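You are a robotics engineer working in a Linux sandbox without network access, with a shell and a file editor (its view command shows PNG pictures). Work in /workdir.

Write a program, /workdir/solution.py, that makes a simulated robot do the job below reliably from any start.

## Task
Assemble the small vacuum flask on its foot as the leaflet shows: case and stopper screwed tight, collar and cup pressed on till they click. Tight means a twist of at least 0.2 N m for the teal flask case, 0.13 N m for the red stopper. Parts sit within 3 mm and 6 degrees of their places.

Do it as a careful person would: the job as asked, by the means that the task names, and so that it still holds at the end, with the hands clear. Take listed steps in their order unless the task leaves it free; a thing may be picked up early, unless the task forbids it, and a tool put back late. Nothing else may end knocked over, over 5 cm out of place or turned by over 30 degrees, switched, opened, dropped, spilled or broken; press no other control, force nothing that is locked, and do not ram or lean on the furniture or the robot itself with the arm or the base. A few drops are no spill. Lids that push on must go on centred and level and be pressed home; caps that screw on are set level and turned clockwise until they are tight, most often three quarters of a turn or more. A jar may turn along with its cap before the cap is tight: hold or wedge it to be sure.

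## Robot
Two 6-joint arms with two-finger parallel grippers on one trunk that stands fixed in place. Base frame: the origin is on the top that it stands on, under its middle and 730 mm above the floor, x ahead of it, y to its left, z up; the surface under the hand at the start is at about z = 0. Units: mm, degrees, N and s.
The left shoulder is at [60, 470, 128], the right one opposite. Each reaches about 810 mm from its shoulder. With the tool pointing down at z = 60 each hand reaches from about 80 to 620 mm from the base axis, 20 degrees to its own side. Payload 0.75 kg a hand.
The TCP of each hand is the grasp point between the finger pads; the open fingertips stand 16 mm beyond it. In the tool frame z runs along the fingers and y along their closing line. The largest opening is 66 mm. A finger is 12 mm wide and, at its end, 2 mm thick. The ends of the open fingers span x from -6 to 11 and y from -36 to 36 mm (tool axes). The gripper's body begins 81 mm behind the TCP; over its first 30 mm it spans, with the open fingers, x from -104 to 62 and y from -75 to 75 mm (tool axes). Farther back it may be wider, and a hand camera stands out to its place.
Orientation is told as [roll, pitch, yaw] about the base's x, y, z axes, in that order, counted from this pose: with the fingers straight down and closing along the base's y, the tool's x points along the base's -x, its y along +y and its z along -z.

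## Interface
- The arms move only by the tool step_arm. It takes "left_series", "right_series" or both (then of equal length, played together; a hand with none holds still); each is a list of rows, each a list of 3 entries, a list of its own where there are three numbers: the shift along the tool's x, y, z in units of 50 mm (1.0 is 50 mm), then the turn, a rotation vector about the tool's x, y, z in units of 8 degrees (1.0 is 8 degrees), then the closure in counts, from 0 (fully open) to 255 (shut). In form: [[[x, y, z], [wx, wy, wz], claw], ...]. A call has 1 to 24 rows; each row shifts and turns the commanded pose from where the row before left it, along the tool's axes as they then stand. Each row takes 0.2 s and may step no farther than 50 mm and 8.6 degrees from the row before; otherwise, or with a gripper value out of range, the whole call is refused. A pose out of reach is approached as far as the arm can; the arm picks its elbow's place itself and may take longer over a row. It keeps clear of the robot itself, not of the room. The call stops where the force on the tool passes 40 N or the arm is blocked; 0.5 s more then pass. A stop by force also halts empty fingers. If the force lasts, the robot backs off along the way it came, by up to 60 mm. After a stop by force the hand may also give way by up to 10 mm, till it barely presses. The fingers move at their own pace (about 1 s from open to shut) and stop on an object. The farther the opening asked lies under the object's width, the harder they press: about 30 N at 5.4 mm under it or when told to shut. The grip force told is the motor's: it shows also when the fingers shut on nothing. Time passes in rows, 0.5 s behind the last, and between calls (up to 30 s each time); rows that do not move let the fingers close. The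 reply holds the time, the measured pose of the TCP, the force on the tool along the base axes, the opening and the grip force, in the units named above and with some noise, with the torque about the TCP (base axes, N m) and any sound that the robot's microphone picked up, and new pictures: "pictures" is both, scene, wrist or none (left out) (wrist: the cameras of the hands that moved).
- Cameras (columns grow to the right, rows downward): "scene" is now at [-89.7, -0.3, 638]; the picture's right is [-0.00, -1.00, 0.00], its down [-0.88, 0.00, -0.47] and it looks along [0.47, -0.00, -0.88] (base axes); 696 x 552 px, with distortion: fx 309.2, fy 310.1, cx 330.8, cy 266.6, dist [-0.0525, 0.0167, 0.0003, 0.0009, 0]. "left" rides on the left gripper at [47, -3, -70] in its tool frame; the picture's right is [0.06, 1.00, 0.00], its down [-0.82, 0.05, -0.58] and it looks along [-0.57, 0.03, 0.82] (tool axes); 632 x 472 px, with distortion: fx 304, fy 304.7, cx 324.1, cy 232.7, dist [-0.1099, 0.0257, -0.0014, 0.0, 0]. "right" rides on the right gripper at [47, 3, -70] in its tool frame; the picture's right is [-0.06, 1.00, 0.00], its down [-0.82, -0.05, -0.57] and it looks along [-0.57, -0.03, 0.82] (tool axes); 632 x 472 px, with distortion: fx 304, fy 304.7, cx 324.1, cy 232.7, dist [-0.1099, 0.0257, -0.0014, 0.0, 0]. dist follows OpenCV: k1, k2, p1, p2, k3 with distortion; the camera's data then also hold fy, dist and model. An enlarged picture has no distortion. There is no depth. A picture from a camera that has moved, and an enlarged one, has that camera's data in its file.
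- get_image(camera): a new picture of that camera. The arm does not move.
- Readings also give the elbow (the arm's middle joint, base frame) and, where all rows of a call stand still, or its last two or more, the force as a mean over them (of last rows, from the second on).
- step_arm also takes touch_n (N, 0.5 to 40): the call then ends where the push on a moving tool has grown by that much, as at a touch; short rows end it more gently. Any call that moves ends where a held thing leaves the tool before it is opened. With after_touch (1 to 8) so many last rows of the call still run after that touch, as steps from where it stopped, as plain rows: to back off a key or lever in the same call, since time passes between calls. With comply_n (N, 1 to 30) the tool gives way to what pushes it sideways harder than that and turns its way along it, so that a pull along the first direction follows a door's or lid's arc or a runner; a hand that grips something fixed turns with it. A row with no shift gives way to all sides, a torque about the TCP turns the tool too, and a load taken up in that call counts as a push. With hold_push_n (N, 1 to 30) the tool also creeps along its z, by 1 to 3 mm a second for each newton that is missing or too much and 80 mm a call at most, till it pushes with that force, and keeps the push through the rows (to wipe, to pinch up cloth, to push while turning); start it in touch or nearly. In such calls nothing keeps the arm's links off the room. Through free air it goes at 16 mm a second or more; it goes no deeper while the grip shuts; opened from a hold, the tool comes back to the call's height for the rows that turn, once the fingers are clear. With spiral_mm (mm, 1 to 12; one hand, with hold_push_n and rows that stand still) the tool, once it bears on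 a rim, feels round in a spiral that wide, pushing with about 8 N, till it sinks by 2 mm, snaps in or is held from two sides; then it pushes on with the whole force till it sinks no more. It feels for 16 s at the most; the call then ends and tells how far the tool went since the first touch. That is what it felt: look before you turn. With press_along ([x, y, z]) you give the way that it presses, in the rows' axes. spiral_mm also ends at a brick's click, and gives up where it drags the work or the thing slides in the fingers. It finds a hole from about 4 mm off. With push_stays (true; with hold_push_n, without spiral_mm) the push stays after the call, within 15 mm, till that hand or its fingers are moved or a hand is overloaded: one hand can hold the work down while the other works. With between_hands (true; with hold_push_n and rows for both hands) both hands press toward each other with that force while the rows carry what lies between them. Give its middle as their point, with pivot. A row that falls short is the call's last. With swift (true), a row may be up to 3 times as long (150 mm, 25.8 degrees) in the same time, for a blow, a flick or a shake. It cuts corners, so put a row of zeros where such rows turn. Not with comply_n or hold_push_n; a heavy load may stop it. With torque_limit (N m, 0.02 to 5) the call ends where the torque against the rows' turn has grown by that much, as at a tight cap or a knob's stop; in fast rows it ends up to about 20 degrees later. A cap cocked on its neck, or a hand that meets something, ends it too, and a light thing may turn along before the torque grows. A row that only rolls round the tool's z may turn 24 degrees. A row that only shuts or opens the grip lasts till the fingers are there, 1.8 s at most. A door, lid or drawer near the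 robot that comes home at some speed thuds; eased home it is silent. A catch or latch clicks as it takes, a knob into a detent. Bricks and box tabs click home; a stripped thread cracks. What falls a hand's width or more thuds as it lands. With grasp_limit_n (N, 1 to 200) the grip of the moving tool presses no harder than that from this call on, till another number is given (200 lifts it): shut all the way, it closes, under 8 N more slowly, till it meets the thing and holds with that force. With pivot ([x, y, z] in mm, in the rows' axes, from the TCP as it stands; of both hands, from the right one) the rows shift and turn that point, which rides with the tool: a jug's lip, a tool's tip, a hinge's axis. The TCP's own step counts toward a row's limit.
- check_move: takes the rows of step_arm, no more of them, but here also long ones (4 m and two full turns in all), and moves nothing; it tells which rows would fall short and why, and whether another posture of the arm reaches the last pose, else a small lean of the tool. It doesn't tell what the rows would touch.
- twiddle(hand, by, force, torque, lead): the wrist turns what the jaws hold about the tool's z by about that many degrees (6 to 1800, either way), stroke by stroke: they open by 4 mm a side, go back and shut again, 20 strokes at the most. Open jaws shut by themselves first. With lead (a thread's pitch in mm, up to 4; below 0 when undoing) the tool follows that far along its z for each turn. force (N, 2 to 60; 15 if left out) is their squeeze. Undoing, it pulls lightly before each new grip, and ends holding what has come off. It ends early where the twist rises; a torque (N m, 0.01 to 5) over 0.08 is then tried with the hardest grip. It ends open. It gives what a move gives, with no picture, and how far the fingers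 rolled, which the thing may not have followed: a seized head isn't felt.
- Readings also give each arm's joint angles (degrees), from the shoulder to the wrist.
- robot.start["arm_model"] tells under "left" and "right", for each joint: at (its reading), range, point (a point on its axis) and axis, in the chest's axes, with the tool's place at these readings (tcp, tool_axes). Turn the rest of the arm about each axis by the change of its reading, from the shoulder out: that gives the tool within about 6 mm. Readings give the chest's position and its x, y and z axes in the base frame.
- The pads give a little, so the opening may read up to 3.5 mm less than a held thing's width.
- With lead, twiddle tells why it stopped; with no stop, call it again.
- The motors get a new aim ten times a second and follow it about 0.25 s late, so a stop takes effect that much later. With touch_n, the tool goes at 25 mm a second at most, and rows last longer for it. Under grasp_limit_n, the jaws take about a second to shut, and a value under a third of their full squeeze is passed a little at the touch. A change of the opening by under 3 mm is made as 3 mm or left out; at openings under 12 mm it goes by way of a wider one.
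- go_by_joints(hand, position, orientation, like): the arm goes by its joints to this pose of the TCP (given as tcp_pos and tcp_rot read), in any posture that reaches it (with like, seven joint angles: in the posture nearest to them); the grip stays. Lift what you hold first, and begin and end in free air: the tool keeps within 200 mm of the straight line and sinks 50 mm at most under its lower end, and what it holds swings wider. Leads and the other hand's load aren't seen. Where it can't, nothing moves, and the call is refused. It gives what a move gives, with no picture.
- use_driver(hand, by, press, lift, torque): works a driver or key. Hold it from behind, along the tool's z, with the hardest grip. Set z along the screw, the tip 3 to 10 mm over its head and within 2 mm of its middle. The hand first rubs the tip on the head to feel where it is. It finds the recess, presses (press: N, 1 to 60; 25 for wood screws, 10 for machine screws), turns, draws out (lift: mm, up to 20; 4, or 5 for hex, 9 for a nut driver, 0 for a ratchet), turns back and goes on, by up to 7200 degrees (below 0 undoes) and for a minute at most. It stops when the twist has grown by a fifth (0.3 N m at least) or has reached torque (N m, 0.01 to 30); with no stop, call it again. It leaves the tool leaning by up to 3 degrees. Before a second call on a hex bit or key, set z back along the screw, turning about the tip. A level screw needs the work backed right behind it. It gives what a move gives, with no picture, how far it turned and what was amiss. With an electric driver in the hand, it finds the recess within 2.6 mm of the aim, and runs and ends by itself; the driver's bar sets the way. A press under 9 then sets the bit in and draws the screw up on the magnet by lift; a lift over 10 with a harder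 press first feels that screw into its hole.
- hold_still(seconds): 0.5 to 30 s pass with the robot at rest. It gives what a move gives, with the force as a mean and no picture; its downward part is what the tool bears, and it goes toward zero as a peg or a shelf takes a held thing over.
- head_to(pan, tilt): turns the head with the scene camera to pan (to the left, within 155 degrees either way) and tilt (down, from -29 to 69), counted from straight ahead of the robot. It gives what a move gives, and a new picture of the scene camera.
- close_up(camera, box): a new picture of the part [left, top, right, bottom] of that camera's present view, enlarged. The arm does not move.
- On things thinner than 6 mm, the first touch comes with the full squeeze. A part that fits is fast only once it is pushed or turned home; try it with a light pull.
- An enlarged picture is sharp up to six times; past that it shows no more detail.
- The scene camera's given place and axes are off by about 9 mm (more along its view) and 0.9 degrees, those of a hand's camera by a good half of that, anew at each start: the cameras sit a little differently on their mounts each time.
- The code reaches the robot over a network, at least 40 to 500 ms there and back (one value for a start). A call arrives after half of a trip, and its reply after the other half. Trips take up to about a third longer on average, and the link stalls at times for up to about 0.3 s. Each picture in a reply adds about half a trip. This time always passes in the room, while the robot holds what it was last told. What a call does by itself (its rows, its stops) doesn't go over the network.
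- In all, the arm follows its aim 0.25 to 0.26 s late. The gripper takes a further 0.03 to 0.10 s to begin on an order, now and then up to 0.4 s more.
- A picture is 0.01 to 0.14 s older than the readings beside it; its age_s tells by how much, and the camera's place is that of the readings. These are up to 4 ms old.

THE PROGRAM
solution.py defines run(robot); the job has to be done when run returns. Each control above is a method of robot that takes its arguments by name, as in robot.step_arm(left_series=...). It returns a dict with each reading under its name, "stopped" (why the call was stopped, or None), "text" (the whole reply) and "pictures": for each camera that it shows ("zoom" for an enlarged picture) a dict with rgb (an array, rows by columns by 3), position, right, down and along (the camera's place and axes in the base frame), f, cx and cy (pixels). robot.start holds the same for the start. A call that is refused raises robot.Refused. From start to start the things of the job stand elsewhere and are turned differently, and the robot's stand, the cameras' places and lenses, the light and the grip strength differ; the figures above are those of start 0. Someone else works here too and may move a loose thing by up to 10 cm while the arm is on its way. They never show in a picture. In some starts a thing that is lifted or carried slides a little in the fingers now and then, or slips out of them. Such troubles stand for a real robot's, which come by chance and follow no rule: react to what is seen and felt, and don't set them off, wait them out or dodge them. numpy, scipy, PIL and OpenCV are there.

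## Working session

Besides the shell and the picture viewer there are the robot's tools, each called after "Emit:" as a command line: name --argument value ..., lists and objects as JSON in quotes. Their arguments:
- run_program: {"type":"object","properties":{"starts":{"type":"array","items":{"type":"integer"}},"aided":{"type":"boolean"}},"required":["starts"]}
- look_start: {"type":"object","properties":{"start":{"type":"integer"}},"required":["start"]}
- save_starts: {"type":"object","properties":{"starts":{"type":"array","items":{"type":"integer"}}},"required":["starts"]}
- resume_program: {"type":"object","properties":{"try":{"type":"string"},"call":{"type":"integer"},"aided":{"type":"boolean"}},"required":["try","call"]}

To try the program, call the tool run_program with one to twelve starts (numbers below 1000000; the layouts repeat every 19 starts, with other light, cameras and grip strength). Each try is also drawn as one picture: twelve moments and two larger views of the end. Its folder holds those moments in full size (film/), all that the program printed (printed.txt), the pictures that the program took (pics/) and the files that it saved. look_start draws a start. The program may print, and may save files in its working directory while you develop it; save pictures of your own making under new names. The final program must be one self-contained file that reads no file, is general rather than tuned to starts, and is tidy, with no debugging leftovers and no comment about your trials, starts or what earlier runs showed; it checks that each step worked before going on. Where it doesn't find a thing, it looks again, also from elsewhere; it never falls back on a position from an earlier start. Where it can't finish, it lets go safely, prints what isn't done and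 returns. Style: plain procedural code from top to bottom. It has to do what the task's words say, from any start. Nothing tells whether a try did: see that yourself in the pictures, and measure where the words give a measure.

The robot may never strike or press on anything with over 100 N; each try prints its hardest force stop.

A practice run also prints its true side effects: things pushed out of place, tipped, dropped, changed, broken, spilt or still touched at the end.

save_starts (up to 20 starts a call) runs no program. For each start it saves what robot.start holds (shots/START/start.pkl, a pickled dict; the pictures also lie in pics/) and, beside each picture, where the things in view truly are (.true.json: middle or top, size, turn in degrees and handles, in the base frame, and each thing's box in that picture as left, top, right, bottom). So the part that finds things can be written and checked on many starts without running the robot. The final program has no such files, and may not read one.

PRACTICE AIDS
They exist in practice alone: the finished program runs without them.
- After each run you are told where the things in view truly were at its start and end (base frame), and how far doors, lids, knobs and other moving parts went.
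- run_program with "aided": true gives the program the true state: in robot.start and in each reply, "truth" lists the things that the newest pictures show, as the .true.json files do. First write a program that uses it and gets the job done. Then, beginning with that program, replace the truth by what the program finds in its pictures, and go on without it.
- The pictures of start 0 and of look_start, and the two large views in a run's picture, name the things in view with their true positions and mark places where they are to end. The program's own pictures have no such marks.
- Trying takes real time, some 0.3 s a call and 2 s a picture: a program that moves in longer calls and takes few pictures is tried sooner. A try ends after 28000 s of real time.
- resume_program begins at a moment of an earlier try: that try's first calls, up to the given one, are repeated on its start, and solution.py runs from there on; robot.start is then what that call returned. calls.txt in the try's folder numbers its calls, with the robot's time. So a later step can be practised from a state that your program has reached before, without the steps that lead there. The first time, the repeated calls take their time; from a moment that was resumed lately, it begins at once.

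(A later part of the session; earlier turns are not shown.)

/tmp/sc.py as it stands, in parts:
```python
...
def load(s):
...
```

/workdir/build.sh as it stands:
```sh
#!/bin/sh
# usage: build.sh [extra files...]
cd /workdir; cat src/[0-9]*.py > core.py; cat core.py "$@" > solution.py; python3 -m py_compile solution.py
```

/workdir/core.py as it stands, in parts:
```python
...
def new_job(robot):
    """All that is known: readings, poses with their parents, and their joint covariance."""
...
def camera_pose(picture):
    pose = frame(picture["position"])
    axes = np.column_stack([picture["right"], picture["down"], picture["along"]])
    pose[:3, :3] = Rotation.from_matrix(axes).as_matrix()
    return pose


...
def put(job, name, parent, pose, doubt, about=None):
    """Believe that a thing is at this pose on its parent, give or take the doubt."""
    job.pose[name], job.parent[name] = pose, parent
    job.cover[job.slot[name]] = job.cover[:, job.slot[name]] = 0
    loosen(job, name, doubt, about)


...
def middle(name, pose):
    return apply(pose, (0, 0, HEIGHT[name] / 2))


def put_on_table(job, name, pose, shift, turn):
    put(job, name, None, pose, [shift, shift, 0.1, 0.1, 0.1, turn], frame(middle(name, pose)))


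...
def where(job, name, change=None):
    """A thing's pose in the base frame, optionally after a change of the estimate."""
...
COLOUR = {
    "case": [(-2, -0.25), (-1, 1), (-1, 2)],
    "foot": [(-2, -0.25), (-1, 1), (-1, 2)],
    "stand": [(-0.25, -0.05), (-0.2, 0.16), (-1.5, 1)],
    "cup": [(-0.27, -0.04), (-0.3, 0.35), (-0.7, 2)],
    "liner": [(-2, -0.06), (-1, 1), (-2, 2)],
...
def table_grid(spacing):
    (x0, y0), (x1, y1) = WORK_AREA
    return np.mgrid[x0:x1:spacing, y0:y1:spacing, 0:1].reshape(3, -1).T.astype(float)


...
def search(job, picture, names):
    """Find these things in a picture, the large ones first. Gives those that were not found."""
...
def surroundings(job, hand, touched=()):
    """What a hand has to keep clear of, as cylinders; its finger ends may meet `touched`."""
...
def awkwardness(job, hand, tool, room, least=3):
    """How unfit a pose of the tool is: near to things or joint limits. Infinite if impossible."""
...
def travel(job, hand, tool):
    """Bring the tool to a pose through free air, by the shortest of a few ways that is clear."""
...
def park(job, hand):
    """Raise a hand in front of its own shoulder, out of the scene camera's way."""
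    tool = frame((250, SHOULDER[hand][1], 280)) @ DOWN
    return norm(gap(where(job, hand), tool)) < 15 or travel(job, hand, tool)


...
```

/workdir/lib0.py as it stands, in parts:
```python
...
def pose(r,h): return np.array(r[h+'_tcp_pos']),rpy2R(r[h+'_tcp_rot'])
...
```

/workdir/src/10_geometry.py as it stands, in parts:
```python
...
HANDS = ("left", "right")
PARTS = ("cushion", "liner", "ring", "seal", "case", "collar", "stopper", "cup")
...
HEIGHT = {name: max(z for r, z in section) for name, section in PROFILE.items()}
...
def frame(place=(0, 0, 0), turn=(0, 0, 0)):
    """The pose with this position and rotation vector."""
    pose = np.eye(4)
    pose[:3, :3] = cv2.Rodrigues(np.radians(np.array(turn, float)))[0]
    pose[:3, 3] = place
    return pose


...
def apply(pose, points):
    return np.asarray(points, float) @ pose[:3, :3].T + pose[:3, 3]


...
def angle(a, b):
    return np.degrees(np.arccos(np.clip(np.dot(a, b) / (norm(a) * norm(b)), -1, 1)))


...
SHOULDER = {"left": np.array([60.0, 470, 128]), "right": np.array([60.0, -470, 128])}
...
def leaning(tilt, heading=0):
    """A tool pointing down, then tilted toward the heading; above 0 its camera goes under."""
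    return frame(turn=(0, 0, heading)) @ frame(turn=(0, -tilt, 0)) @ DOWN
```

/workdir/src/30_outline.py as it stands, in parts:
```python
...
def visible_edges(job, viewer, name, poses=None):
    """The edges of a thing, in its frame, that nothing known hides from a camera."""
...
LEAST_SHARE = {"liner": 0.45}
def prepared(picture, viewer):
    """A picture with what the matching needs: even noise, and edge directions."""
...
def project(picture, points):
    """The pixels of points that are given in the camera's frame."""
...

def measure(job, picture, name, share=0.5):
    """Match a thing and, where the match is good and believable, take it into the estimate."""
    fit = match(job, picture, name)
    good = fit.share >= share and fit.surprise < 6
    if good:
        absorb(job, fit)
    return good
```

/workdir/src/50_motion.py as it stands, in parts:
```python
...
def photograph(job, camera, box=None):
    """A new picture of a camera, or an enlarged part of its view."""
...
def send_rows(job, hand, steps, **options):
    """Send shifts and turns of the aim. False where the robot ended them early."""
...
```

```bash
cd /workdir && cat src/50_motion.py src/60_plan.py; cat devtools.py; cat /tmp/sc.py /tmp/p1.py /tmp/t6.py /tmp/t7.py
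```

```text
# ---------------------------------------------------------------- moving

def act(job, control, **arguments):
    """Call one of the robot's controls and take in its readings."""
    reply = getattr(job.robot, control)(**arguments)
    take_readings(job, reply)
    return reply


def photograph(job, camera, box=None):
    """A new picture of a camera, or an enlarged part of its view."""
    if box is None:
        picture = act(job, "get_image", camera=camera)["pictures"][camera]
    else:
        picture = job.robot.close_up(camera=camera, box=[int(v) for v in box])["pictures"]["zoom"]
    return prepared(picture, camera + " camera")


def joint_lag(hand, joints):
    """How far the joints sag from their aim, and how far friction holds them to either side."""
    loads = joint_loads(hand, joints)
    return (loads * [0, 0.63, 0.35, 0.5, 0.5, 0],
            np.array([0.13, 0.05, 0.05, 0.2, 0.22, 0.22]) + abs(loads) * [0, 0.42, 0.33, 0, 0, 0])


def take_aim(job, hand):
    """Give the arm a known aim again, just where it stands."""
    joints = job.joints[hand] - joint_lag(hand, job.joints[hand])[0]
    tool = link_poses(hand, joints)[6]
    with warnings.catch_warnings():
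        warnings.simplefilter("ignore")
        turn = Rotation.from_matrix((tool @ inv(DOWN))[:3, :3]).as_euler("xyz", degrees=True)
    act(job, "go_by_joints", hand=hand, position=tool[:3, 3].tolist(), orientation=turn.tolist(),
        like=np.insert(joints, 2, 0).tolist())
    job.aim[hand] = tool


def send_rows(job, hand, steps, **options):
    """Send shifts and turns of the aim. False where the robot ended them early."""
    for first in range(0, len(steps), 24):
        chunk = steps[first:first + 24]
        rows = [[(step[:3] / 50).tolist(), (step[3:] / 8).tolist(), job.claw[hand]] for step in chunk]
        reply = act(job, "step_arm", **{hand + "_series": rows}, **options)
        if reply["stopped"] or "hold_push_n" in options:
            job.aim[hand] = None
            return not reply["stopped"]
        if job.aim[hand] is not None:
            for step in chunk:
                job.aim[hand] = nudged(job.aim[hand], step)
    return True


def follow(job, hand, path, pace=40, **options):
    """Lead the joints through these readings, aiming off by their sag and friction."""
    joints = job.joints[hand]
    sag, friction = joint_lag(hand, joints)
    aim = job.aim[hand]
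    if aim is None:
        aim = link_poses(hand, joints - sag)[6]
    ahead = joints_for(hand, aim) - joints + sag
    pull = np.clip(ahead / friction, -1, 1)
    rest = ahead - pull * friction
    steps = []
    for target in path:
        pull = np.clip(pull + (target - joints) / 0.15, -1, 1)
        rest = rest * np.exp(-norm(target - joints) / 40)
        joints = target
        sag, friction = joint_lag(hand, joints)
        new_aim = link_poses(hand, joints - sag + pull * friction + rest)[6]
        whole = gap(aim, new_aim)
        count = int(max(norm(whole[:3]) / max(pace, 25), norm(whole[3:]) / 8.3)) + 1
        between = [nudged(aim, whole * k / count) for k in range(count + 1)]
        steps += [gap(a, b) for a, b in zip(between, between[1:])]
        aim = new_aim
    return send_rows(job, hand, steps, **options)


def straight_path(job, hand, start, goal, pace):
    whole = gap(start, goal)
    count = int(max(norm(whole[:3]) / pace, norm(whole[3:]) / 6)) + 1
    return [reading_for(job, hand, nudged(start, whole * (k + 1) / count)) for k in range(count)]


def slide_to(job, hand, goal, pace=15, **options):
    """Move the tool in a straight line, by so many mm a row."""
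    return follow(job, hand, straight_path(job, hand, where(job, hand), goal, pace), **options)


def settle(job, hand, goal, point=(0, 0, 0), within=0.7):
    """Correct the tool's pose until a point that rides with it is where it should be."""
    for _ in range(8):
        if norm(apply(where(job, hand), point) - apply(goal, point)) < within:
            return True
        if not slide_to(job, hand, goal):
            break
    return False


def joint_path(hand, start, goal, pace):
    """Evenly spaced joint readings from one posture to another."""
    tools = [link_poses(hand, joints)[6] for joints in np.linspace(start, goal, 7)]
    steps = [gap(a, b) for a, b in zip(tools, tools[1:])]
    count = int(6 * max(max(norm(s[:3]) / pace, norm(s[3:]) / 7.5) for s in steps)) + 1
    return list(np.linspace(start, goal, count + 1)[1:])


# ---------------------------------------------------------------- keeping clear

@lru_cache(maxsize=None)
def hand_points(opening):
    """Points on the gripper's faces in the tool frame, and which are on the fingers' ends."""
    sections = np.vstack([np.linspace(a, b, 3, endpoint=False) for a, b in zip(FINGER, FINGER[1:])])
    points = [(x, side * (opening / 2 + y), z) for z, x0, x1, thick in sections
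              for x in (x0, (x0 + x1) / 2, x1) for y in (0, thick) for side in (-1, 1)]
    for low, high in PALM:
        grid = product(*(np.linspace(a, b, int((b - a) / 22) + 2) for a, b in zip(low, high)))
        points += [point for point in grid if ((point == low) | (point == high)).any()]
    return np.array(points), np.array(points)[:, 2] > -60


def cylinder(start, end, radius):
    axis = np.subtract(end, start)
    pose = frame(start)
    pose[:3, :3] = Rotation.align_vectors([axis], [(0, 0, 1)])[0].as_matrix()
    return inv(pose), radius, norm(axis)


def surroundings(job, hand, touched=()):
    """What a hand has to keep clear of, as cylinders; its finger ends may meet `touched`."""
    other = where(job, HANDS[hand == "left"])
    solids = [(*cylinder(*piece), np.inf, False) for piece in TRUNK]
    solids.append((*cylinder(other[:3, 3], apply(other, (0, 0, -240)), 110), np.inf, False))
    load = np.zeros((0, 3))
    for name in PROFILE:
        if name in job.pose and job.parent[name] == hand:
            load = apply(job.pose[name], hull_points(name))
        elif name in job.pose:
            pose = where(job, name)
            solids.append((inv(pose), RADIUS[name], HEIGHT[name], np.inf, name in touched))
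            if name == "foot":
                solids.append((inv(pose), 46, 15, np.inf, False))
            if name == "case":
                top = 135 if pose[2, 2] > 0.9 else 25
                solids.append((inv(pose @ frame((0, 0, 52))), 53, 80, pose[2, 3] + top, name in touched))
    into, radius, length, top, allowed = map(np.array, zip(*solids))
    return SimpleNamespace(into=into, radius=radius[:, None], length=length[:, None],
                           top=top[:, None], allowed=allowed, load=load, leaflet=job.leaflet,
                           plate=where(job, "foot") if "foot" in job.pose else None,
                           opening=round(job.opening[hand]))


def clearance(hand, joints, room):
    """The least distance of an arm and its load from the surroundings."""
    links = link_poses(hand, joints)
    local, ends = hand_points(room.opening)
    forearm = apply(links[2], [(x, 0, 0) for x in range(0, 301, 50)])
    points = np.r_[apply(links[6], np.r_[local, room.load]), forearm]
    ends = np.r_[ends, np.ones(len(room.load), bool), np.zeros(len(forearm), bool)]
    x, y, z = (room.into[:, :3, :3] @ points.T + room.into[:, :3, 3:]).transpose(1, 0, 2)
    beside, beyond = np.sqrt(x * x + y * y) - room.radius, abs(z - room.length / 2) - room.length / 2
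    away = np.maximum(np.maximum(beside, beyond), points[:, 2] - room.top)
    away[np.ix_(room.allowed, ends)] = np.inf
    away = np.minimum(away.min(0), points[:, 2] + 4 * ends)
    if room.plate is not None:
        away = np.minimum(away, (abs(apply(inv(room.plate), points)) - PLATE[0, 1]).max(1))
    if room.leaflet is not None:
        x, y, z = apply(inv(room.leaflet), points).T
        _, half, high = LEAFLET[2]
        away = np.minimum(away, np.max([0.34 * z - 0.94 * x, abs(y) - half, z - high], 0))
    away[-len(forearm):] -= 35
    return away.min()


def awkwardness(job, hand, tool, room, least=3):
    """How unfit a pose of the tool is: near to things or joint limits. Infinite if impossible."""
    joints = joints_for(hand, tool)
    if (joints < JOINT_LOW - 5).any() or (joints > JOINT_HIGH + 5).any():
        return np.inf
    reading = reading_for(job, hand, tool)
    spare = np.minimum(reading - JOINT_LOW, JOINT_HIGH - reading)
    if spare.min() < 0:
        return np.inf
    free = clearance(hand, joints, room)
    if free < least:
        return np.inf
    return (3 * np.exp(-free / 8) + np.exp(-spare / [3, 5, 10, 10, 12, 8]).sum()
            + (abs(joints[3]) + abs(joints[5])) / 600)


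def travel(job, hand, tool):
    """Bring the tool to a pose through free air, by the shortest of a few ways that is clear."""
    if job.aim[hand] is None:
        take_aim(job, hand)
    room = surroundings(job, hand)
    start, goal = job.joints[hand], reading_for(job, hand, tool)
    stations = [start, goal]
    for pose, up, back in product((where(job, hand), tool), (50, 120, 200, 280), (0, 100, 200)):
        home = (SHOULDER[hand] + [100, 0, 0] - pose[:3, 3]) * [1, 1, 0]
        joints = reading_for(job, hand, frame(home / norm(home) * back + [0, 0, up]) @ pose)
        if (joints > JOINT_LOW).all() and (joints < JOINT_HIGH).all():
            stations.append(joints)
    places = [link_poses(hand, joints)[6][:3, 3] for joints in stations]

    def free(joints):
        return clearance(hand, joints + joint_errors(hand, joints, job.errors[hand]), room)

    at_ends = [free(start), free(goal)]

    @lru_cache(maxsize=None)
    def lack(a, b):
        worst = 0
        for joints in joint_path(hand, stations[a], stations[b], 30):
            place = link_poses(hand, joints)[6][:3, 3]
            wanted = min(30, *(at_ends[k] - 3 + 0.15 * norm(place - places[k]) for k in (0, 1)))
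            worst = max(worst, wanted - free(joints))
            if worst > 15:
                break
        return worst

    vias = range(2, len(stations))
    ways = [(0, 1)] + [(0, a, 1) for a in vias] + [(0, a, b, 1) for a in vias for b in vias if a < b]
    ways.sort(key=lambda way: sum(norm(places[a] - places[b]) + 30 for a, b in zip(way, way[1:])))
    for allowed in (0, 10):
        for way in ways:
            if all(lack(a, b) <= allowed for a, b in zip(way, way[1:])):
                return follow(job, hand, [joints for a, b in zip(way, way[1:]) for joints
                                          in joint_path(hand, stations[a], stations[b], 35)])
    return False


def park(job, hand):
    """Raise a hand in front of its own shoulder, out of the scene camera's way."""
    tool = frame((250, SHOULDER[hand][1], 280)) @ DOWN
    return norm(gap(where(job, hand), tool)) < 15 or travel(job, hand, tool)


# ---------------------------------------------------------------- choosing grasps

# Where a part may be taken, best first: the height of the pads on it, the lowest that the
# fingertips may reach, and its width there.
HOLDS = {"cushion": [(15, 10.5, 40)], "ring": [(6, 2, 51)], "seal": [(7, 2, 38)],
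         "collar": [(19, 12.5, 49)], "stopper": [(22, 14.5, 37)], "cup": [(33, 18, 59)],
         "liner": [(105, 0, 47), (116, 0, 47), (88, 0, 47), (141, 130, 29.5)],
         "case": [(142, 0, 59), (167, 158, 45)]}
SQUEEZE = {"cushion": 10, "liner": 25, "ring": 10, "seal": 8, "case": 200, "collar": 15,
           "stopper": 15, "cup": 15}

# For each part: what it goes on, its height above that when home, and when they first meet.
SEAT = {"cushion": ("foot", 16.5, 26.6), "liner": ("cushion", 5, 19), "ring": ("liner", 122, 151),
        "seal": ("ring", 20.7, 29), "case": ("foot", 17.2, 178), "collar": ("case", 165, 176),
        "stopper": ("collar", 8, 21), "cup": ("collar", -18, 37)}
PAD = np.array([3.3, 0, 16])


def grasps_for(part, tilts):
    """The ways to take a part, each with the tool's pose in its frame; the favourites first."""
    grasps = []
    for (rank, (height, lowest, width)), tight, tilt in product(enumerate(HOLDS[part]), (0, 1), tilts):
        drop, lean = np.cos(np.radians(tilt)), abs(np.sin(np.radians(tilt)))
        beyond = min(6 if tight else 14, (height - lowest - 5 * lean) / max(drop, 0.1))
        tool = frame((0, 0, height)) @ leaning(tilt) @ frame((0, 0, beyond) - PAD)
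        dislike = abs(tilt - tilts[0]) / 60 + 0.7 * rank + 1.5 * tight
        grasps.append(SimpleNamespace(part=part, tool=tool, width=width, dislike=dislike, tilt=tilt,
                                      opening=min(66, round(width) + (10 if tight else 20))))
    return sorted(grasps, key=lambda grasp: grasp.dislike)


def spun(pose, turn):
    return pose @ frame(turn=(0, 0, turn))


def backed(tool, distance):
    return tool @ frame((0, 0, -distance))


def stand_off(part):
    """How far behind a grasp the hand stops to look."""
    return 90 if HEIGHT[part] > 100 else HEIGHT[part] - HOLDS[part][0][1] + 35


def seat_of(job, part):
    """Where a part belongs: upright, and centred on what it goes on."""
    under, home, _ = SEAT[part]
    pose = where(job, under)
    centre = apply(pose, (0, 0, HEIGHT[under]))
    return frame((centre[0], centre[1], pose[2, 3] + home))


def best_turn(job, hand, pose, grasp, stroke, room):
    """The least awkward turn of a grasp about a part's axis, over all poses of a stroke."""
    best = np.inf, None
    for turn in range(0, 360, 10):
        tool, cost = spun(pose, turn) @ grasp, 0
        if abs(pose[2, 2]) < 0.9:
            if tool[2, 2] > -0.4:
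                continue
            cost = 4 * abs(tool[2, 1])
        for other in stroke(tool):
            if cost < best[0]:
                cost += awkwardness(job, hand, other, room) / 2
        if cost < best[0]:
            best = cost, turn
    return best


def pick_stroke(part):
    return lambda tool: (tool, backed(tool, stand_off(part)), lifted(tool, 40))


def place_stroke(part):
    _, home, meets = SEAT[part]
    return lambda tool: (tool, lifted(tool, meets - home + 12), backed(tool, 45))


def plan_move(job, part):
    """The grasp, with its hand and turn, by which a part is best brought to its seat."""
    tilts = ((-70, -50, -60, -80, -90, -100, 60, 70, 80, 90) if HEIGHT[part] > 100 else
             (10, 0, 20, 30, 40, 50, -10, -20, -30, -40))
    rooms = {hand: (surroundings(job, hand, [part]), surroundings(job, hand, [part, "foot", *job.done]))
             for hand in HANDS}
    best = np.inf, None
    for grasp, hand in product(grasps_for(part, tilts), HANDS):
        if grasp.dislike + 1.5 > best[0]:
            break
        at_part, at_seat = rooms[hand]
        at_part.opening = at_seat.opening = grasp.opening
        taking, turn = best_turn(job, hand, where(job, part), grasp.tool, pick_stroke(part), at_part)
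        if taking + grasp.dislike < best[0]:
            giving, _ = best_turn(job, hand, seat_of(job, part), grasp.tool, place_stroke(part), at_seat)
            if taking + giving + grasp.dislike < best[0]:
                best = taking + giving + grasp.dislike, SimpleNamespace(**vars(grasp), hand=hand, turn=turn, cost=taking + giving + grasp.dislike)
    return best[1]



# ======== development only
import pickle
np.set_printoptions(precision=2,suppress=True,linewidth=170)
TRUE={'cushion':'black liner cushion','liner':'silvered glass liner','ring':'orange shoulder ring','seal':'white mouth seal','case':'teal flask case','collar':'cream pouring collar','stopper':'red stopper','cup':'cream cup','foot':'flask foot'}
LOG=[]
def truth_of(reply,name):
    t=reply.get('truth') or []
    if isinstance(t,dict): t=t.get('things',t)
    for x in t:
        if x['name']==TRUE.get(name,name): return x
def overlay(job,picture,name,fit,tag):
    im=cv2.resize(picture['rgb'],None,fx=2,fy=2,interpolation=cv2.INTER_CUBIC)
    poses={o:where(job,o) for o in (*HANDS,*job.pose)}
    for pose,col in((poses[name],(255,0,255)),(fit.pose,(0,255,0))):
        poses[name]=pose;P,T=visible_edges(job,picture['viewer'],name,poses)
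        for u in project(picture,apply(inv(poses[picture['viewer']])@pose,P)):
            if abs(u).max()<5000: cv2.circle(im,(int(round(u[0]*2+.5)),int(round(u[1]*2+.5))),1,col,-1)
    if not picture['viewer'].startswith('scene'): im=np.ascontiguousarray(im[::-1,::-1])
    cv2.putText(im,tag,(10,30),0,.9,(255,255,0),2);return im
_match=match;COUNT=[0]
def match(job,picture,name):
    fit=_match(job,picture,name);COUNT[0]+=1
    tag=f"{COUNT[0]:03d} {picture['viewer'][:5]} {name} share {fit.share:.2f} n {fit.count} surprise {fit.surprise:.1f}"
    print('   ',tag,'step',fit.step,'sd',np.sqrt(fit.before.diagonal()[:3]))
    if SAVE:
        cv2.imwrite(f'm{COUNT[0]:03d}_{name}.jpg',overlay(job,picture,name,fit,tag)[...,::-1],[cv2.IMWRITE_JPEG_QUALITY,85])
        state={k:v for k,v in vars(job).items() if k not in('robot','reply','scene','lens')}
        pickle.dump((name,{k:v for k,v in picture.items() if k not in('smooth','ridges')},state,fit.pose,job.reply.get('truth')),open(f'm{COUNT[0]:03d}_{name}.pkl','wb'))
    return fit
SAVE=True
import sys,glob,pickle; sys.path.insert(0,'/workdir')
from core import *
from mont import mont
from PIL import Image
np.set_printoptions(precision=2,suppress=True,linewidth=170)
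TRUE={'cushion':'black liner cushion','liner':'silvered glass liner','ring':'orange shoulder ring','seal':'white mouth seal','case':'teal flask case','collar':'cream pouring collar','stopper':'red stopper','cup':'cream cup','foot':'flask foot'}
def true_pose(n,t):
    c=np.array(t['centre'],float)
    if t['tilt']==0: return frame((c[0],c[1],0))
    R=frame(turn=(0,0,t['yaw']))@frame(turn=(90,0,0));c[2]=RADIUS[n]
    if n=='case': c+=10*R[:3,0]
    return frame(c)@R@frame((0,0,-HEIGHT[n]/2))
def mosaic(pics,f=800):
    c=[(np.array([[0,0],p['rgb'].shape[1::-1]])-[p['cx'],p['cy']])/p['f'] for p in pics]
    lo=np.min(c,(0,1));hi=np.max(c,(0,1));size=((hi-lo)*f).astype(int);rgb=np.zeros((size[1],size[0],3),np.uint8)
    for p in pics:
        k=f/p['f'];M=np.array([[k,0,-lo[0]*f-k*p['cx']],[0,k,-lo[1]*f-k*p['cy']]])
        cv2.warpAffine(p['rgb'],M,size,rgb,borderMode=cv2.BORDER_TRANSPARENT)
    return dict(rgb=rgb,f=f,cx=-lo[0]*f,cy=-lo[1]*f)
def load(s):
    d=glob.glob(f'/workdir/runs/01[01]_start{s}')[0];pics,tr=pickle.load(open(d+'/scene.pkl','rb'))
    T={n:true_pose(n,t) for n in TRUE for t in tr if t['name']==TRUE[n]}
    st=pickle.load(open(f'/workdir/shots/{s-19}/start.pkl','rb'))
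    import json
    for t in json.load(open(f'/workdir/shots/{s-19}/pics/000_scene.true.json'))['things']:
        if t['name']=='flask foot': T['foot']=frame((t['centre'][0],t['centre'][1],0))
    job=new_job(SimpleNamespace(start=st))
    for h in HANDS: job.joints[h]=joints_for(h,frame((250,SHOULDER[h][1],280))@DOWN)
    put(job,'scene camera',None,camera_pose(pics[0]),[7,7,10,1,1,1])
    return job,pics,T
if __name__=='__main__':
    C={};out=[]
    for s in range(19,38):
        job,pics,T=load(s);pic=prepared(mosaic(pics[1:]),'scene camera')
        if 'foot' not in T: print('nofoot',s);continue
        for n in T: put(job,n,None,T[n],[.3,.3,.3,.2,.2,.2])
        put(job,'stand',None,frame((70,130,0))@T['foot'],[10,10,.1,.1,.1,.1])
        r={}
        for n in('foot','ring','cup','stopper','seal','cushion','collar','case','liner','stand'):
            f=match(job,pic,n);r[n]=round(float(f.share),2)
            if f.share>.5 and f.surprise<6: absorb(job,f)
        print(s,list(r.values()),(where(job,'stand')-T['foot'])[:2,3],round(pic['grain'],2))
        L=np.log(cv2.GaussianBlur(pic['rgb'],(0,0),1).astype(np.float32)+6);F=np.dstack([L[...,0]-L[...,1],L[...,2]-L[...,1],L[...,1]])
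        tab=np.median(F[pic['rgb'].sum(2)>0],0);C.setdefault('table',[]).append([tab]*3)
        for n in job.pose:
            if n not in PROFILE: continue
            sec=np.array(PROFILE[n],float);r0={'foot':10,'stand':27.5,'cushion':15,'ring':20,'seal':15,'collar':19,'stopper':10,'cup':18,'case':20,'liner':12}[n]
            a=np.random.rand(300)*6.3;z=np.random.rand(300)*120+20 if HEIGHT[n]>100 else HEIGHT[n]-1-np.random.rand(300)*{'cup':50,'stand':30}.get(n,2)
            px=project(pic,apply(inv(where(job,'scene camera'))@where(job,n),np.c_[r0*np.cos(a),r0*np.sin(a),z+0*a])).round().astype(int)
            px=np.clip(px,0,np.array(F.shape[1::-1])-1)
            C.setdefault(n,[]).append(np.percentile(F[px[:,1],px[:,0]]-tab,[10,50,90],axis=0))
        out.append(Image.fromarray(pic['rgb']))
    for n,v in C.items(): v=np.array(v);print(n,'p10',v[:,0].min(0),'med',v[:,1].min(0),v[:,1].mean(0),v[:,1].max(0),'p90',v[:,2].max(0))
    mont([out[i] for i in(2,5,8,9,12,14)],'/tmp/a.png',3,.5)
def run(robot):
    job=new_job(robot)
    print(robot.start.get('truth'))
    for hand in HANDS:
        measure(job,prepared(robot.start['pictures'][hand],hand+' camera'),hand)
    for hand in HANDS:
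        take_aim(job,hand)
        goal=frame((250,SHOULDER[hand][1],280))@DOWN
        follow(job,hand,joint_path(hand,job.joints[hand],reading_for(job,hand,goal),40))
        print(hand,gap(goal,where(job,hand)),job.reply['time_s'])
    r=act(job,'head_to',pan=0,tilt=63);pics=[r['pictures']['scene']];tr=r['truth']
    put(job,'scene camera',None,camera_pose(pics[0]),[7,7,10,1,1,1])
    for xs in((-60,260),(220,540)):
      for ys in((-560,-160),(-200,200),(160,560)):
        px=project(pics[0],apply(inv(where(job,'scene camera')),[(x,y,0) for x in xs for y in ys]))
        box=np.clip(np.r_[px.min(0),px.max(0)],0,[695,551,695,551])
        pics.append(robot.close_up(camera='scene',box=[int(v) for v in box])['pictures']['zoom'])
    pickle.dump((pics,tr),open('scene.pkl','wb'))
import sys; sys.path.insert(0,'/tmp')
from sc import *
import time,core
print({n:[[round(angle(p[:3,2],(0,0,1))) for p in resting_poses(n,f)] for f in(False,True)] for n in PARTS})
_m=core.match;rec=[]
def m2(job,pic,n):
    f=_m(job,pic,n);rec.append((n,f.share,middle(n,f.pose),f.pose[:3,2]));return f
core.match=m2
for s in range(19,38):
    job,pics,T=load(s);pic=prepared(mosaic(pics[1:],750),'scene camera');t=time.time();rec.clear()
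    miss=search(job,pic,list(COLOUR));T['stand']=frame((62,129,0))@T['foot']
    d={n:middle(n,where(job,n))-middle(n,T[n]) for n in job.pose if n in T};m=np.median(list(d.values()),0)
    bad={n:(np.round(d[n]-m),round(angle(where(job,n)[:3,2],T[n][:3,2]))) for n in d if norm(d[n]-m)>8 or angle(where(job,n)[:3,2],T[n][:3,2])>3}
    wrong={}
    for n,sh,c,a in rec:
        if norm(c-middle(n,T[n])-m)>15 or angle(a,T[n][:3,2])>10: wrong[n]=max(wrong.get(n,0),round(float(sh),2))
    print(s,miss,bad,'leaf',job.leaflet[:2,3],round(np.degrees(job.leaflet[1,0])),len(rec),round(time.time()-t,1),{k:v for k,v in wrong.items() if v>.4})
import sys; sys.path.insert(0,'/tmp')
from sc import *
import time,core
for s in range(19,38):
    job,pics,T=load(s);pic=prepared(mosaic(pics[1:],750),'scene camera');t=time.time()
    job.leaflet=find_leaflet(job,pic,tints(job,pic));T['stand']=frame((62,129,0))@T['foot']
    for n in T: put(job,n,None,T[n],[.1]*6)
    out=[];t=time.time()
    for n in PARTS:
        p=plan_move(job,n);out.append(f"{n[:3]}:{p.hand[0]}{p.tilt},{p.opening}{'@%d,%d'%(apply(p.tool,PAD-[0,0,8])[2],p.turn) if HEIGHT[n]>100 else ''}({p.cost:.1f})" if p else n+':NONE')
        put(job,n,None,seat_of(job,n),[.1]*6);job.done.append(n)
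    print(s,' '.join(out),round(time.time()-t))
```

View /workdir/start0/pics/000_scene.png

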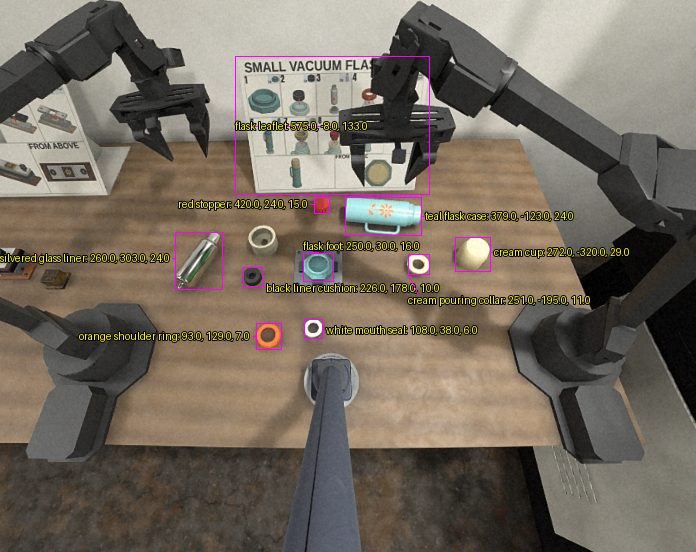

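```bash
cd /workdir && ls runs dev pics start0 start0/pics; cat mont.py; cat start0/pics/000_scene.true.json 2>/dev/null | head -80; cat shots/0/pics/000_scene.true.json | python3 -c "
import json,sys
d=json.load(sys.stdin)
for t in d['things']: print(t)
print([k for k in d])"
```

```text
dev:
base0.py
kin.py
vis0.py

pics:

runs:
002_start0
003_start0
004_start0
005_start15
005_start3
006_start0
006_start16
007_start0
008_start7
009_start7
010_start19
010_start20
010_start21
010_start22
010_start23
010_start24
010_start25
010_start26
010_start27
010_start28
011_start29
011_start30
011_start31
011_start32
011_start33
011_start34
011_start35
011_start36
011_start37

start0:
pics

start0/pics:
000_left.json
000_left.png
000_right.json
000_right.png
000_scene.json
000_scene.png
import sys
from PIL import Image, ImageDraw
def mont(files,out,cols=3,scale=1.0,label=True):
    ims=[Image.open(f).convert('RGB') if isinstance(f,str) else f for f in files]
    w=int(max(i.width for i in ims)*scale);h=int(max(i.height for i in ims)*scale)
    W=Image.new('RGB',(w*min(cols,len(ims)),h*((len(ims)+cols-1)//cols)))
    for k,im in enumerate(ims):
        im=im.resize((int(im.width*scale),int(im.height*scale)),Image.LANCZOS)
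        if label and isinstance(files[k],str): ImageDraw.Draw(im).text((3,3),files[k].split('/')[-1],fill=(255,0,255))
        W.paste(im,((k%cols)*w,(k//cols)*h))
    W.save(out)
if __name__=='__main__':
    mont(sys.argv[4:],sys.argv[1],int(sys.argv[2]),float(sys.argv[3]))
{'name': 'black liner cushion', 'centre': [226.0, 178.0, 10.0], 'size': [40.0, 40.0, 19.0], 'yaw': -175.0, 'tilt': 0, 'foot_top_z': [0.0, 19.0], 'box': [243, 267, 262, 286]}
{'name': 'silvered glass liner', 'centre': [260.0, 303.0, 24.0], 'size': [47.0, 47.0, 151.0], 'yaw': 67.0, 'tilt': 90, 'foot_top_z': [0.0, 47.0], 'box': [175, 232, 222, 289]}
{'name': 'orange shoulder ring', 'centre': [93.0, 129.0, 7.0], 'size': [51.0, 51.0, 13.0], 'yaw': -72.0, 'tilt': 0, 'foot_top_z': [0.0, 13.0], 'box': [256, 323, 281, 349]}
{'name': 'white mouth seal', 'centre': [108.0, 38.0, 6.0], 'size': [38.0, 38.0, 11.0], 'yaw': -49.0, 'tilt': 0, 'foot_top_z': [0.0, 11.0], 'box': [304, 319, 322, 338]}
{'name': 'teal flask case', 'centre': [379.0, -123.0, 24.0], 'size': [82.0, 59.0, 176.0], 'yaw': -6.0, 'tilt': 90, 'foot_top_z': [-22.0, 70.0], 'box': [345, 197, 421, 235]}
{'name': 'cream pouring collar', 'centre': [251.0, -195.0, 11.0], 'size': [49.0, 48.0, 21.0], 'yaw': -10.0, 'tilt': 0, 'foot_top_z': [0.0, 21.0], 'box': [408, 254, 429, 274]}
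{'name': 'red stopper', 'centre': [420.0, 24.0, 15.0], 'size': [38.0, 38.0, 29.0], 'yaw': -72.0, 'tilt': 0, 'foot_top_z': [0.0, 29.0], 'box': [314, 197, 329, 213]}
{'name': 'cream cup', 'centre': [272.0, -320.0, 29.0], 'size': [59.0, 59.0, 58.0], 'yaw': -162.0, 'tilt': 0, 'foot_top_z': [0.0, 58.0], 'box': [455, 237, 490, 271]}
{'name': 'flask foot', 'centre': [250.0, 30.0, 16.0], 'size': [66.0, 66.0, 21.0], 'yaw': -90.0, 'tilt': 0, 'foot_top_z': [5.0, 26.0], 'box': [303, 253, 333, 281]}
{'name': 'flask leaflet', 'centre': [575.0, -8.0, 133.0], 'size': [420.0, 193.0, 265.0], 'yaw': -89.0, 'tilt': 0, 'foot_top_z': [0.0, 265.0], 'box': [235, 56, 429, 194]}
['time_s', 'things']
```

```bash
cd /workdir && python3 -c "
import pickle,numpy as np
for s in (19,20,25):
  pics,tr=pickle.load(open(f'runs/010_start{s}/scene.pkl','rb'))
  for p in pics: print(p['rgb'].shape,round(p['f']),round(p['cx']),round(p['cy']),np.round(p['position']))
print(pics[0].keys())
"; cat runs/010_start19/calls.txt; ls runs/010_start19 runs/010_start19/film; ls runs/005_start3 runs/005_start3/pics runs/002_start0/pics
```

```text
(552, 696, 3) 350 331 267 [-91.   0. 637.]
(549, 696, 3) 937 -205 78 [-91.   0. 637.]
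(549, 696, 3) 1011 349 67 [-91.   0. 637.]
(549, 696, 3) 938 902 77 [-91.   0. 637.]
(549, 696, 3) 1144 -210 455 [-91.   0. 637.]
(549, 696, 3) 1224 349 464 [-91.   0. 637.]
(549, 696, 3) 1149 913 456 [-91.   0. 637.]
(552, 696, 3) 364 331 267 [-91.  -0. 637.]
(549, 696, 3) 935 -204 74 [-91.  -0. 637.]
(549, 696, 3) 1011 349 64 [-91.  -0. 637.]
(549, 696, 3) 962 910 68 [-91.  -0. 637.]
(549, 696, 3) 1148 -212 451 [-91.  -0. 637.]
(549, 696, 3) 1225 349 460 [-91.  -0. 637.]
(549, 696, 3) 1146 913 452 [-91.  -0. 637.]
(552, 696, 3) 329 331 267 [-91.  -0. 637.]
(549, 696, 3) 934 -203 78 [-91.  -0. 637.]
(549, 696, 3) 1011 349 66 [-91.  -0. 637.]
(549, 696, 3) 935 903 76 [-91.  -0. 637.]
(549, 696, 3) 1149 -211 454 [-91.  -0. 637.]
(549, 696, 3) 1231 351 464 [-91.  -0. 637.]
(549, 696, 3) 1148 912 455 [-91.  -0. 637.]
dict_keys(['position', 'right', 'down', 'along', 'f', 'cx', 'cy', 'fy', 'dist', 'model', 'age_s', 'rgb'])
1 1.1 s go_by_joints
2 3.9 s step_arm
3 4.8 s go_by_joints
4 8.5 s step_arm
5 9.6 s head_to
6 9.9 s close_up
7 10.1 s close_up
8 10.3 s close_up
9 10.5 s close_up
10 10.8 s close_up
11 11.0 s close_up
runs/010_start19:
calls.txt
film
film.png
m001_left.jpg
m001_left.pkl
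m002_right.jpg
m002_right.pkl
pics
printed.txt
scene.pkl
solution.py

runs/010_start19/film:
00_0s.png
01_0s.png
02_8s.png
03_8s.png
04_8s.png
05_8s.png
06_10s.png
07_10s.png
08_10s.png
09_10s.png
10_11s.png
11_11s.png
runs/002_start0/pics:
000_left.json
000_left.png
000_right.json
000_right.png
000_scene.json
000_scene.png
003_scene.json
003_scene.png

runs/005_start3:
calls.txt
film
film.png
log.pkl
pics
printed.txt
solution.py

runs/005_start3/pics:
000_left.json
000_left.png
000_right.json
000_right.png
000_scene.json
000_scene.png
010_zoom.json
010_zoom.png
012_zoom.json
012_zoom.png
014_zoom.json
014_zoom.png
018_zoom.json
018_zoom.png
020_zoom.json
020_zoom.png
023_zoom.json
023_zoom.png
026_zoom.json
026_zoom.png
029_zoom.json
029_zoom.png
031_zoom.json
031_zoom.png
035_zoom.json
035_zoom.png
037_zoom.json
037_zoom.png
039_zoom.json
039_zoom.png
044_zoom.json
044_zoom.png
047_zoom.json
047_zoom.png
050_zoom.json
050_zoom.png
053_zoom.json
053_zoom.png
055_zoom.json
055_zoom.png
059_zoom.json
059_zoom.png
061_zoom.json
061_zoom.png
065_zoom.json
065_zoom.png
067_zoom.json
067_zoom.png
069_zoom.json
069_zoom.png
```

```bash
cd /workdir && cat > src/70_look.py <<'EOF'
# ---------------------------------------------------------------- looking

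# Tilts, headings off the arm's own direction, and distances from which a hand views the plate.
PLATE_VIEWS = [(0, 0, 300), (0, 0, 210), (20, 60, 210), (-30, 120, 210), (-65, 135, 260),
               (-30, -120, 210), (-65, -135, 260), (20, -60, 210)]


def aim_head(job):
    """Turn the scene camera to the table, and divide its view of the work area in four."""
    picture = act(job, "head_to", pan=0, tilt=63)["pictures"]["scene"]
    put(job, "scene camera", None, camera_pose(picture), [7, 7, 10, 1, 1, 1])
    pixels = project(picture, apply(inv(camera_pose(picture)), table_grid(40)))
    pixels = np.clip(pixels, 0, np.array(picture["rgb"].shape[1::-1]) - 1)
    low, size = pixels.min(0), np.ptp(pixels, axis=0)
    job.tiles = [np.r_[low + size * corner, low + size * np.add(corner, 0.52)]
                 for corner in product((0, 0.48), repeat=2)]


def overview(job, focus=750):
    """One sharp picture of the work area, put together from enlarged parts."""
    tiles = [enlarged(job, "scene", box) for box in job.tiles]
    spans = [(np.array([(0, 0), tile["rgb"].shape[1::-1]]) - [tile["cx"], tile["cy"]]) / tile["f"]
             for tile in tiles]
    low, high = np.min(spans, (0, 1)) * focus, np.max(spans, (0, 1)) * focus
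    width, height = (high - low).astype(int)
    rgb = np.zeros((height, width, 3), np.uint8)
    for tile in tiles:
        k = focus / tile["f"]
        shift = np.array([(k, 0, -low[0] - k * tile["cx"]), (0, k, -low[1] - k * tile["cy"])])
        cv2.warpAffine(tile["rgb"], shift, (width, height), rgb, borderMode=cv2.BORDER_TRANSPARENT)
    return prepared(dict(rgb=rgb, f=focus, cx=-low[0], cy=-low[1]), "scene camera")


def survey(job):
    """With the arms out of the way, see where the loose things are. Gives those not seen."""
    for hand in HANDS:
        park(job, hand)
    picture = overview(job)
    wanted = [name for name in COLOUR if name not in job.pose]
    for part in PARTS:
        if part in job.pose and part not in job.done:
            put_on_table(job, part, where(job, part), 3, 3)
            if not measure(job, picture, part):
                wanted.append(part)
    return search(job, picture, wanted)


def observe(job, hand, names):
    """Take a picture with a hand's camera and measure these things. Gives those it showed."""
    picture = photograph(job, hand)
    return [name for name in names if measure(job, picture, name)]


def viewing(point, tilt, heading, distance):
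    """The pose of a tool whose camera sees the point between the fingers from this far."""
    return frame(point) @ leaning(tilt, heading) @ frame((0.375 * distance - 47, 0, 70 - 0.927 * distance))


def calibrate(job, hand):
    """Learn an arm's errors by viewing the plate from several sides."""
    for tilt, heading, distance in PLATE_VIEWS:
        centre = middle("foot", where(job, "foot"))
        dx, dy, _ = centre - SHOULDER[hand]
        tool = viewing(centre, tilt, heading + np.degrees(np.arctan2(dy, dx)), distance)
        if awkwardness(job, hand, tool, surroundings(job, hand), 30) < np.inf and travel(job, hand, tool):
            observe(job, hand, ["foot"])
    park(job, hand)


EOF
python3 - <<'EOF'
import re
p='/workdir/src/50_motion.py';s=open(p).read()
a=s.index('def photograph');b=s.index('def joint_lag')
s=s[:a]+'''def photograph(job, hand):
    return prepared(act(job, "get_image", camera=hand)["pictures"][hand], hand + " camera")


def enlarged(job, camera, box):
    return job.robot.close_up(camera=camera, box=[int(edge) for edge in box])["pictures"]["zoom"]


'''+s[b:]
s+='''def set_jaws(job, hand, opening, **options):
    job.claw[hand] = int(np.clip(255 * (1 - opening / 66), 0, 255))
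    send_rows(job, hand, [np.zeros(6)] * 2, **options)


'''
open(p,'w').write(s)
p='/workdir/src/30_outline.py';s=open(p).read()
s=s.replace('''def measure(job, picture, name, share=0.5):''','''def measure(job, picture, name):''').replace("good = fit.share >= share and","good = fit.share >= LEAST_SHARE.get(name, 0.5) and")
open(p,'w').write(s)
EOF
cat > devtools.py <<'EOF'

# ======== development only
import pickle,time as _time
np.set_printoptions(precision=2,suppress=True,linewidth=200)
TRUE={'cushion':'black liner cushion','liner':'silvered glass liner','ring':'orange shoulder ring','seal':'white mouth seal','case':'teal flask case','collar':'cream pouring collar','stopper':'red stopper','cup':'cream cup','foot':'flask foot'}
def say(*a):
    with open('dev.txt','a') as f: print(*a,file=f)
def truth_of(reply,name):
    t=reply.get('truth') or []
    if isinstance(t,dict): t=t.get('things',t)
    for x in t:
        if x['name']==TRUE.get(name,name): return x
def overlay(job,picture,name,fit,tag):
    im=cv2.resize(picture['rgb'],None,fx=2,fy=2,interpolation=cv2.INTER_CUBIC)
    poses={o:where(job,o) for o in (*HANDS,*job.pose)}
    for pose,col in((poses[name],(255,0,255)),(fit.pose,(0,255,0))):
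        poses[name]=pose;P,T=visible_edges(job,picture['viewer'],name,poses)
        for u in project(picture,apply(inv(poses[picture['viewer']])@pose,P)):
            if abs(u).max()<5000: cv2.circle(im,(int(round(u[0]*2+.5)),int(round(u[1]*2+.5))),1,col,-1)
    if not picture['viewer'].startswith('scene'): im=np.ascontiguousarray(im[::-1,::-1])
    cv2.putText(im,tag,(10,30),0,.9,(255,255,0),2);return im
def state_of(job): return {k:v for k,v in vars(job).items() if k not in('robot','reply')}
_match=match;COUNT=[0];CALLS=[0]
def match(job,picture,name):
    fit=_match(job,picture,name)
    if picture['viewer'].startswith('scene') and picture['f']==750: return fit
    COUNT[0]+=1
    tag=f"{COUNT[0]:03d} {picture['viewer'][:5]} {name} share {fit.share:.2f} n {fit.count} surprise {fit.surprise:.1f}"
    t=truth_of(job.reply,name);tr=''
    if t and name in HEIGHT: tr=f"est-true {middle(name,fit.pose)-t['centre']} tilt {angle(fit.pose[:3,2],(0,0,1)):.1f}/{t['tilt']}"
    say('   ',tag,'step',fit.step,'sd',np.sqrt(fit.before.diagonal()[:3]),tr)
    if SAVE:
        cv2.imwrite(f'm{COUNT[0]:03d}_{name}.jpg',overlay(job,picture,name,fit,tag)[...,::-1],[cv2.IMWRITE_JPEG_QUALITY,80])
        pickle.dump((name,{k:v for k,v in picture.items() if k not in('smooth','ridges')},state_of(job),fit.pose,job.reply.get('truth')),open(f'm{COUNT[0]:03d}_{name}.pkl','wb'))
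    return fit
SAVE=True
_act=act;_enl=enlarged
def enlarged(job,camera,box):
    CALLS[0]+=1;return _enl(job,camera,box)
def act(job,control,**k):
    try: r=_act(job,control,**k)
    except job.robot.Refused as e:
        say('REFUSED',control,e);raise
    CALLS[0]+=1
    if control!='get_image':
        h=k.get('hand') or ('left' if 'left_series' in k else 'right')
        opts={a:(len(b) if a.endswith('series') else b) for a,b in k.items() if a not in('position','orientation','like','hand')}
        extra=[l for l in r['text'].split('\n') if not l.startswith(('left_','right_','time_s','chest','head pan')) and l.strip()]
        say(f"  #{CALLS[0]} {r['time_s']:.1f}s {control} {h[0]} {opts} at {where(job,h)[:3,3].round(1)} F {r[h+'_ft_force']} open {r[h+'_opening']} grip {r[h+'_grip_force']}",r['stopped'] or '',' | '.join(extra)[:400])
    return r
def _traced(name):
    f=globals()[name]
    def g(job,*a,**k):
        say(f'> {name}',*[x for x in a if isinstance(x,(str,int,float,list))]);t=_time.process_time()
        r=f(job,*a,**k)
        say(f'< {name}',{k:v for k,v in vars(r).items() if k!='tool'} if isinstance(r,SimpleNamespace) else r,f'cpu {_time.process_time()-t:.1f}')
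        if name in SNAP: pickle.dump(state_of(job),open(f'state{CALLS[0]:03d}.pkl','wb'))
        return r
    globals()[name]=g
SNAP=('survey','calibrate','pick','place','tighten','press_home','mount')
for _n in('survey','calibrate','plan_move','pick','place','tighten','press_home','mount','settle','check_seat','relay','insert'):
    if _n in globals(): _traced(_n)
EOF
cat > /tmp/p2.py <<'EOF'
def run(robot):
    job=new_job(robot)
    for hand in HANDS:
        measure(job,prepared(robot.start['pictures'][hand],hand+' camera'),hand)
    aim_head(job)
    survey(job)
    for hand in HANDS:
        calibrate(job,hand)
        say(job.errors[hand], np.sqrt(job.cover.diagonal()[job.slot[hand]]))
    survey(job)
EOF
./build.sh devtools.py /tmp/p2.py
```

```text
(no output)
```

Emit:
run_program --starts '[0,5]' --aided true

```text
start 0: the program crashed; ended at 18 s after 11 calls; force stops 0; side effects: none; picture: runs/012_start0/film.png
truly, at the start (base frame, mm): black liner cushion middle [226.0, 178.0, 10.0], turned -175.0 degrees; silvered glass liner middle [260.0, 303.0, 24.0], turned 67.0 degrees; orange shoulder ring middle [93.0, 129.0, 7.0], turned -72.0 degrees; white mouth seal middle [108.0, 38.0, 6.0], turned -49.0 degrees; teal flask case middle [379.0, -123.0, 24.0], turned -6.0 degrees; cream pouring collar middle [251.0, -195.0, 11.0], turned -10.0 degrees; red stopper middle [420.0, 24.0, 15.0], turned -72.0 degrees; cream cup middle [272.0, -320.0, 29.0], turned -162.0 degrees; flask foot middle [250.0, 30.0, 16.0], turned -90.0 degrees; flask leaflet middle [575.0, -8.0, 133.0], turned -89.0 degrees
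truly, at the end (base frame, mm): black liner cushion middle [226.0, 178.0, 10.0], turned -175.0 degrees; silvered glass liner middle [260.0, 303.0, 24.0], turned 67.0 degrees; orange shoulder ring middle [93.0, 129.0, 7.0], turned -72.0 degrees; white mouth seal middle [108.0, 38.0, 6.0], turned -49.0 degrees; teal flask case middle [379.0, -123.0, 24.0], turned -6.0 degrees; cream pouring collar middle [251.0, -195.0, 11.0], turned -10.0 degrees; red stopper middle [420.0, 24.0, 15.0], turned -72.0 degrees; cream cup middle [272.0, -320.0, 29.0], turned -162.0 degrees; flask foot middle [250.0, 30.0, 16.0], turned -90.0 degrees; flask leaflet middle [575.0, -8.0, 133.0], turned -89.0 degrees
Traceback (most recent call last):
  File "solution.py", line 1211, in run
    calibrate(job,hand)
    ~~~~~~~~~^^^^^^^^^^
  File "solution.py", line 1196, in g
    r=f(job,*a,**k)
  File "solution.py", line 1138, in calibrate
    observe(job, hand, ["foot"])
    ~~~~~~~^^^^^^^^^^^^^^^^^^^^^
  File "solution.py", line 1122, in observe
    picture = photograph(job, hand)
  File "solution.py", line 745, in photograph
    return prepared(act(job, "get_image", camera=hand)["pictures"][hand], hand + " camera")
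                    ~~~^^^^^^^^^^^^^^^^^^^^^^^^^^^^^^^
  File "solution.py", line 1182, in act
    try: r=_act(job,control,**k)
           ~~~~^^^^^^^^^^^^^^^^^
  File "solution.py", line 740, in act
    take_readings(job, reply)
    ~~~~~~~~~~~~~^^^^^^^^^^^^
  File "solution.py", line 214, in take_readings
    tool = frame(reply[hand + "_tcp_pos"])
                 ~~~~~^^^^^^^^^^^^^^^^^^^
KeyError: 'left_tcp_pos'

start 5: the program crashed; ended at 22 s after 11 calls; force stops 0; side effects: none; picture: runs/012_start5/film.png
truly, at the start (base frame, mm): black liner cushion middle [256.0, 46.0, 10.0], turned 38.0 degrees; silvered glass liner middle [442.0, -144.0, 24.0], turned -32.0 degrees; orange shoulder ring middle [193.0, -39.0, 7.0], turned 72.0 degrees; white mouth seal middle [465.0, 63.0, 6.0], turned 116.0 degrees; teal flask case middle [387.0, -471.0, 24.0], turned 74.0 degrees; cream pouring collar middle [156.0, -300.0, 11.0], turned -68.0 degrees; red stopper middle [399.0, -2.0, 15.0], turned -15.0 degrees; cream cup middle [322.0, -206.0, 29.0], turned 7.0 degrees; flask foot middle [300.0, -70.0, 16.0], turned -90.0 degrees; flask leaflet middle [623.0, -55.0, 133.0], turned -90.0 degrees
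truly, at the end (base frame, mm): black liner cushion middle [256.0, 46.0, 10.0], turned 38.0 degrees; silvered glass liner middle [442.0, -144.0, 24.0], turned -32.0 degrees; orange shoulder ring middle [193.0, -39.0, 7.0], turned 72.0 degrees; white mouth seal middle [465.0, 63.0, 6.0], turned 116.0 degrees; teal flask case middle [387.0, -471.0, 24.0], turned 74.0 degrees; cream pouring collar middle [156.0, -300.0, 11.0], turned -68.0 degrees; red stopper middle [399.0, -2.0, 15.0], turned -15.0 degrees; cream cup middle [322.0, -206.0, 29.0], turned 7.0 degrees; flask foot middle [300.0, -70.0, 16.0], turned -90.0 degrees; flask leaflet middle [623.0, -55.0, 133.0], turned -90.0 degrees
Traceback (most recent call last):
  File "solution.py", line 1211, in run
    calibrate(job,hand)
    ~~~~~~~~~^^^^^^^^^^
  File "solution.py", line 1196, in g
    r=f(job,*a,**k)
  File "solution.py", line 1138, in calibrate
    observe(job, hand, ["foot"])
    ~~~~~~~^^^^^^^^^^^^^^^^^^^^^
  File "solution.py", line 1122, in observe
    picture = photograph(job, hand)
  File "solution.py", line 745, in photograph
    return prepared(act(job, "get_image", camera=hand)["pictures"][hand], hand + " camera")
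                    ~~~^^^^^^^^^^^^^^^^^^^^^^^^^^^^^^^
  File "solution.py", line 1182, in act
    try: r=_act(job,control,**k)
           ~~~~^^^^^^^^^^^^^^^^^
  File "solution.py", line 740, in act
    take_readings(job, reply)
    ~~~~~~~~~~~~~^^^^^^^^^^^^
  File "solution.py", line 214, in take_readings
    tool = frame(reply[hand + "_tcp_pos"])
                 ~~~~~^^^^^^^^^^^^^^^^^^^
KeyError: 'left_tcp_pos'
```

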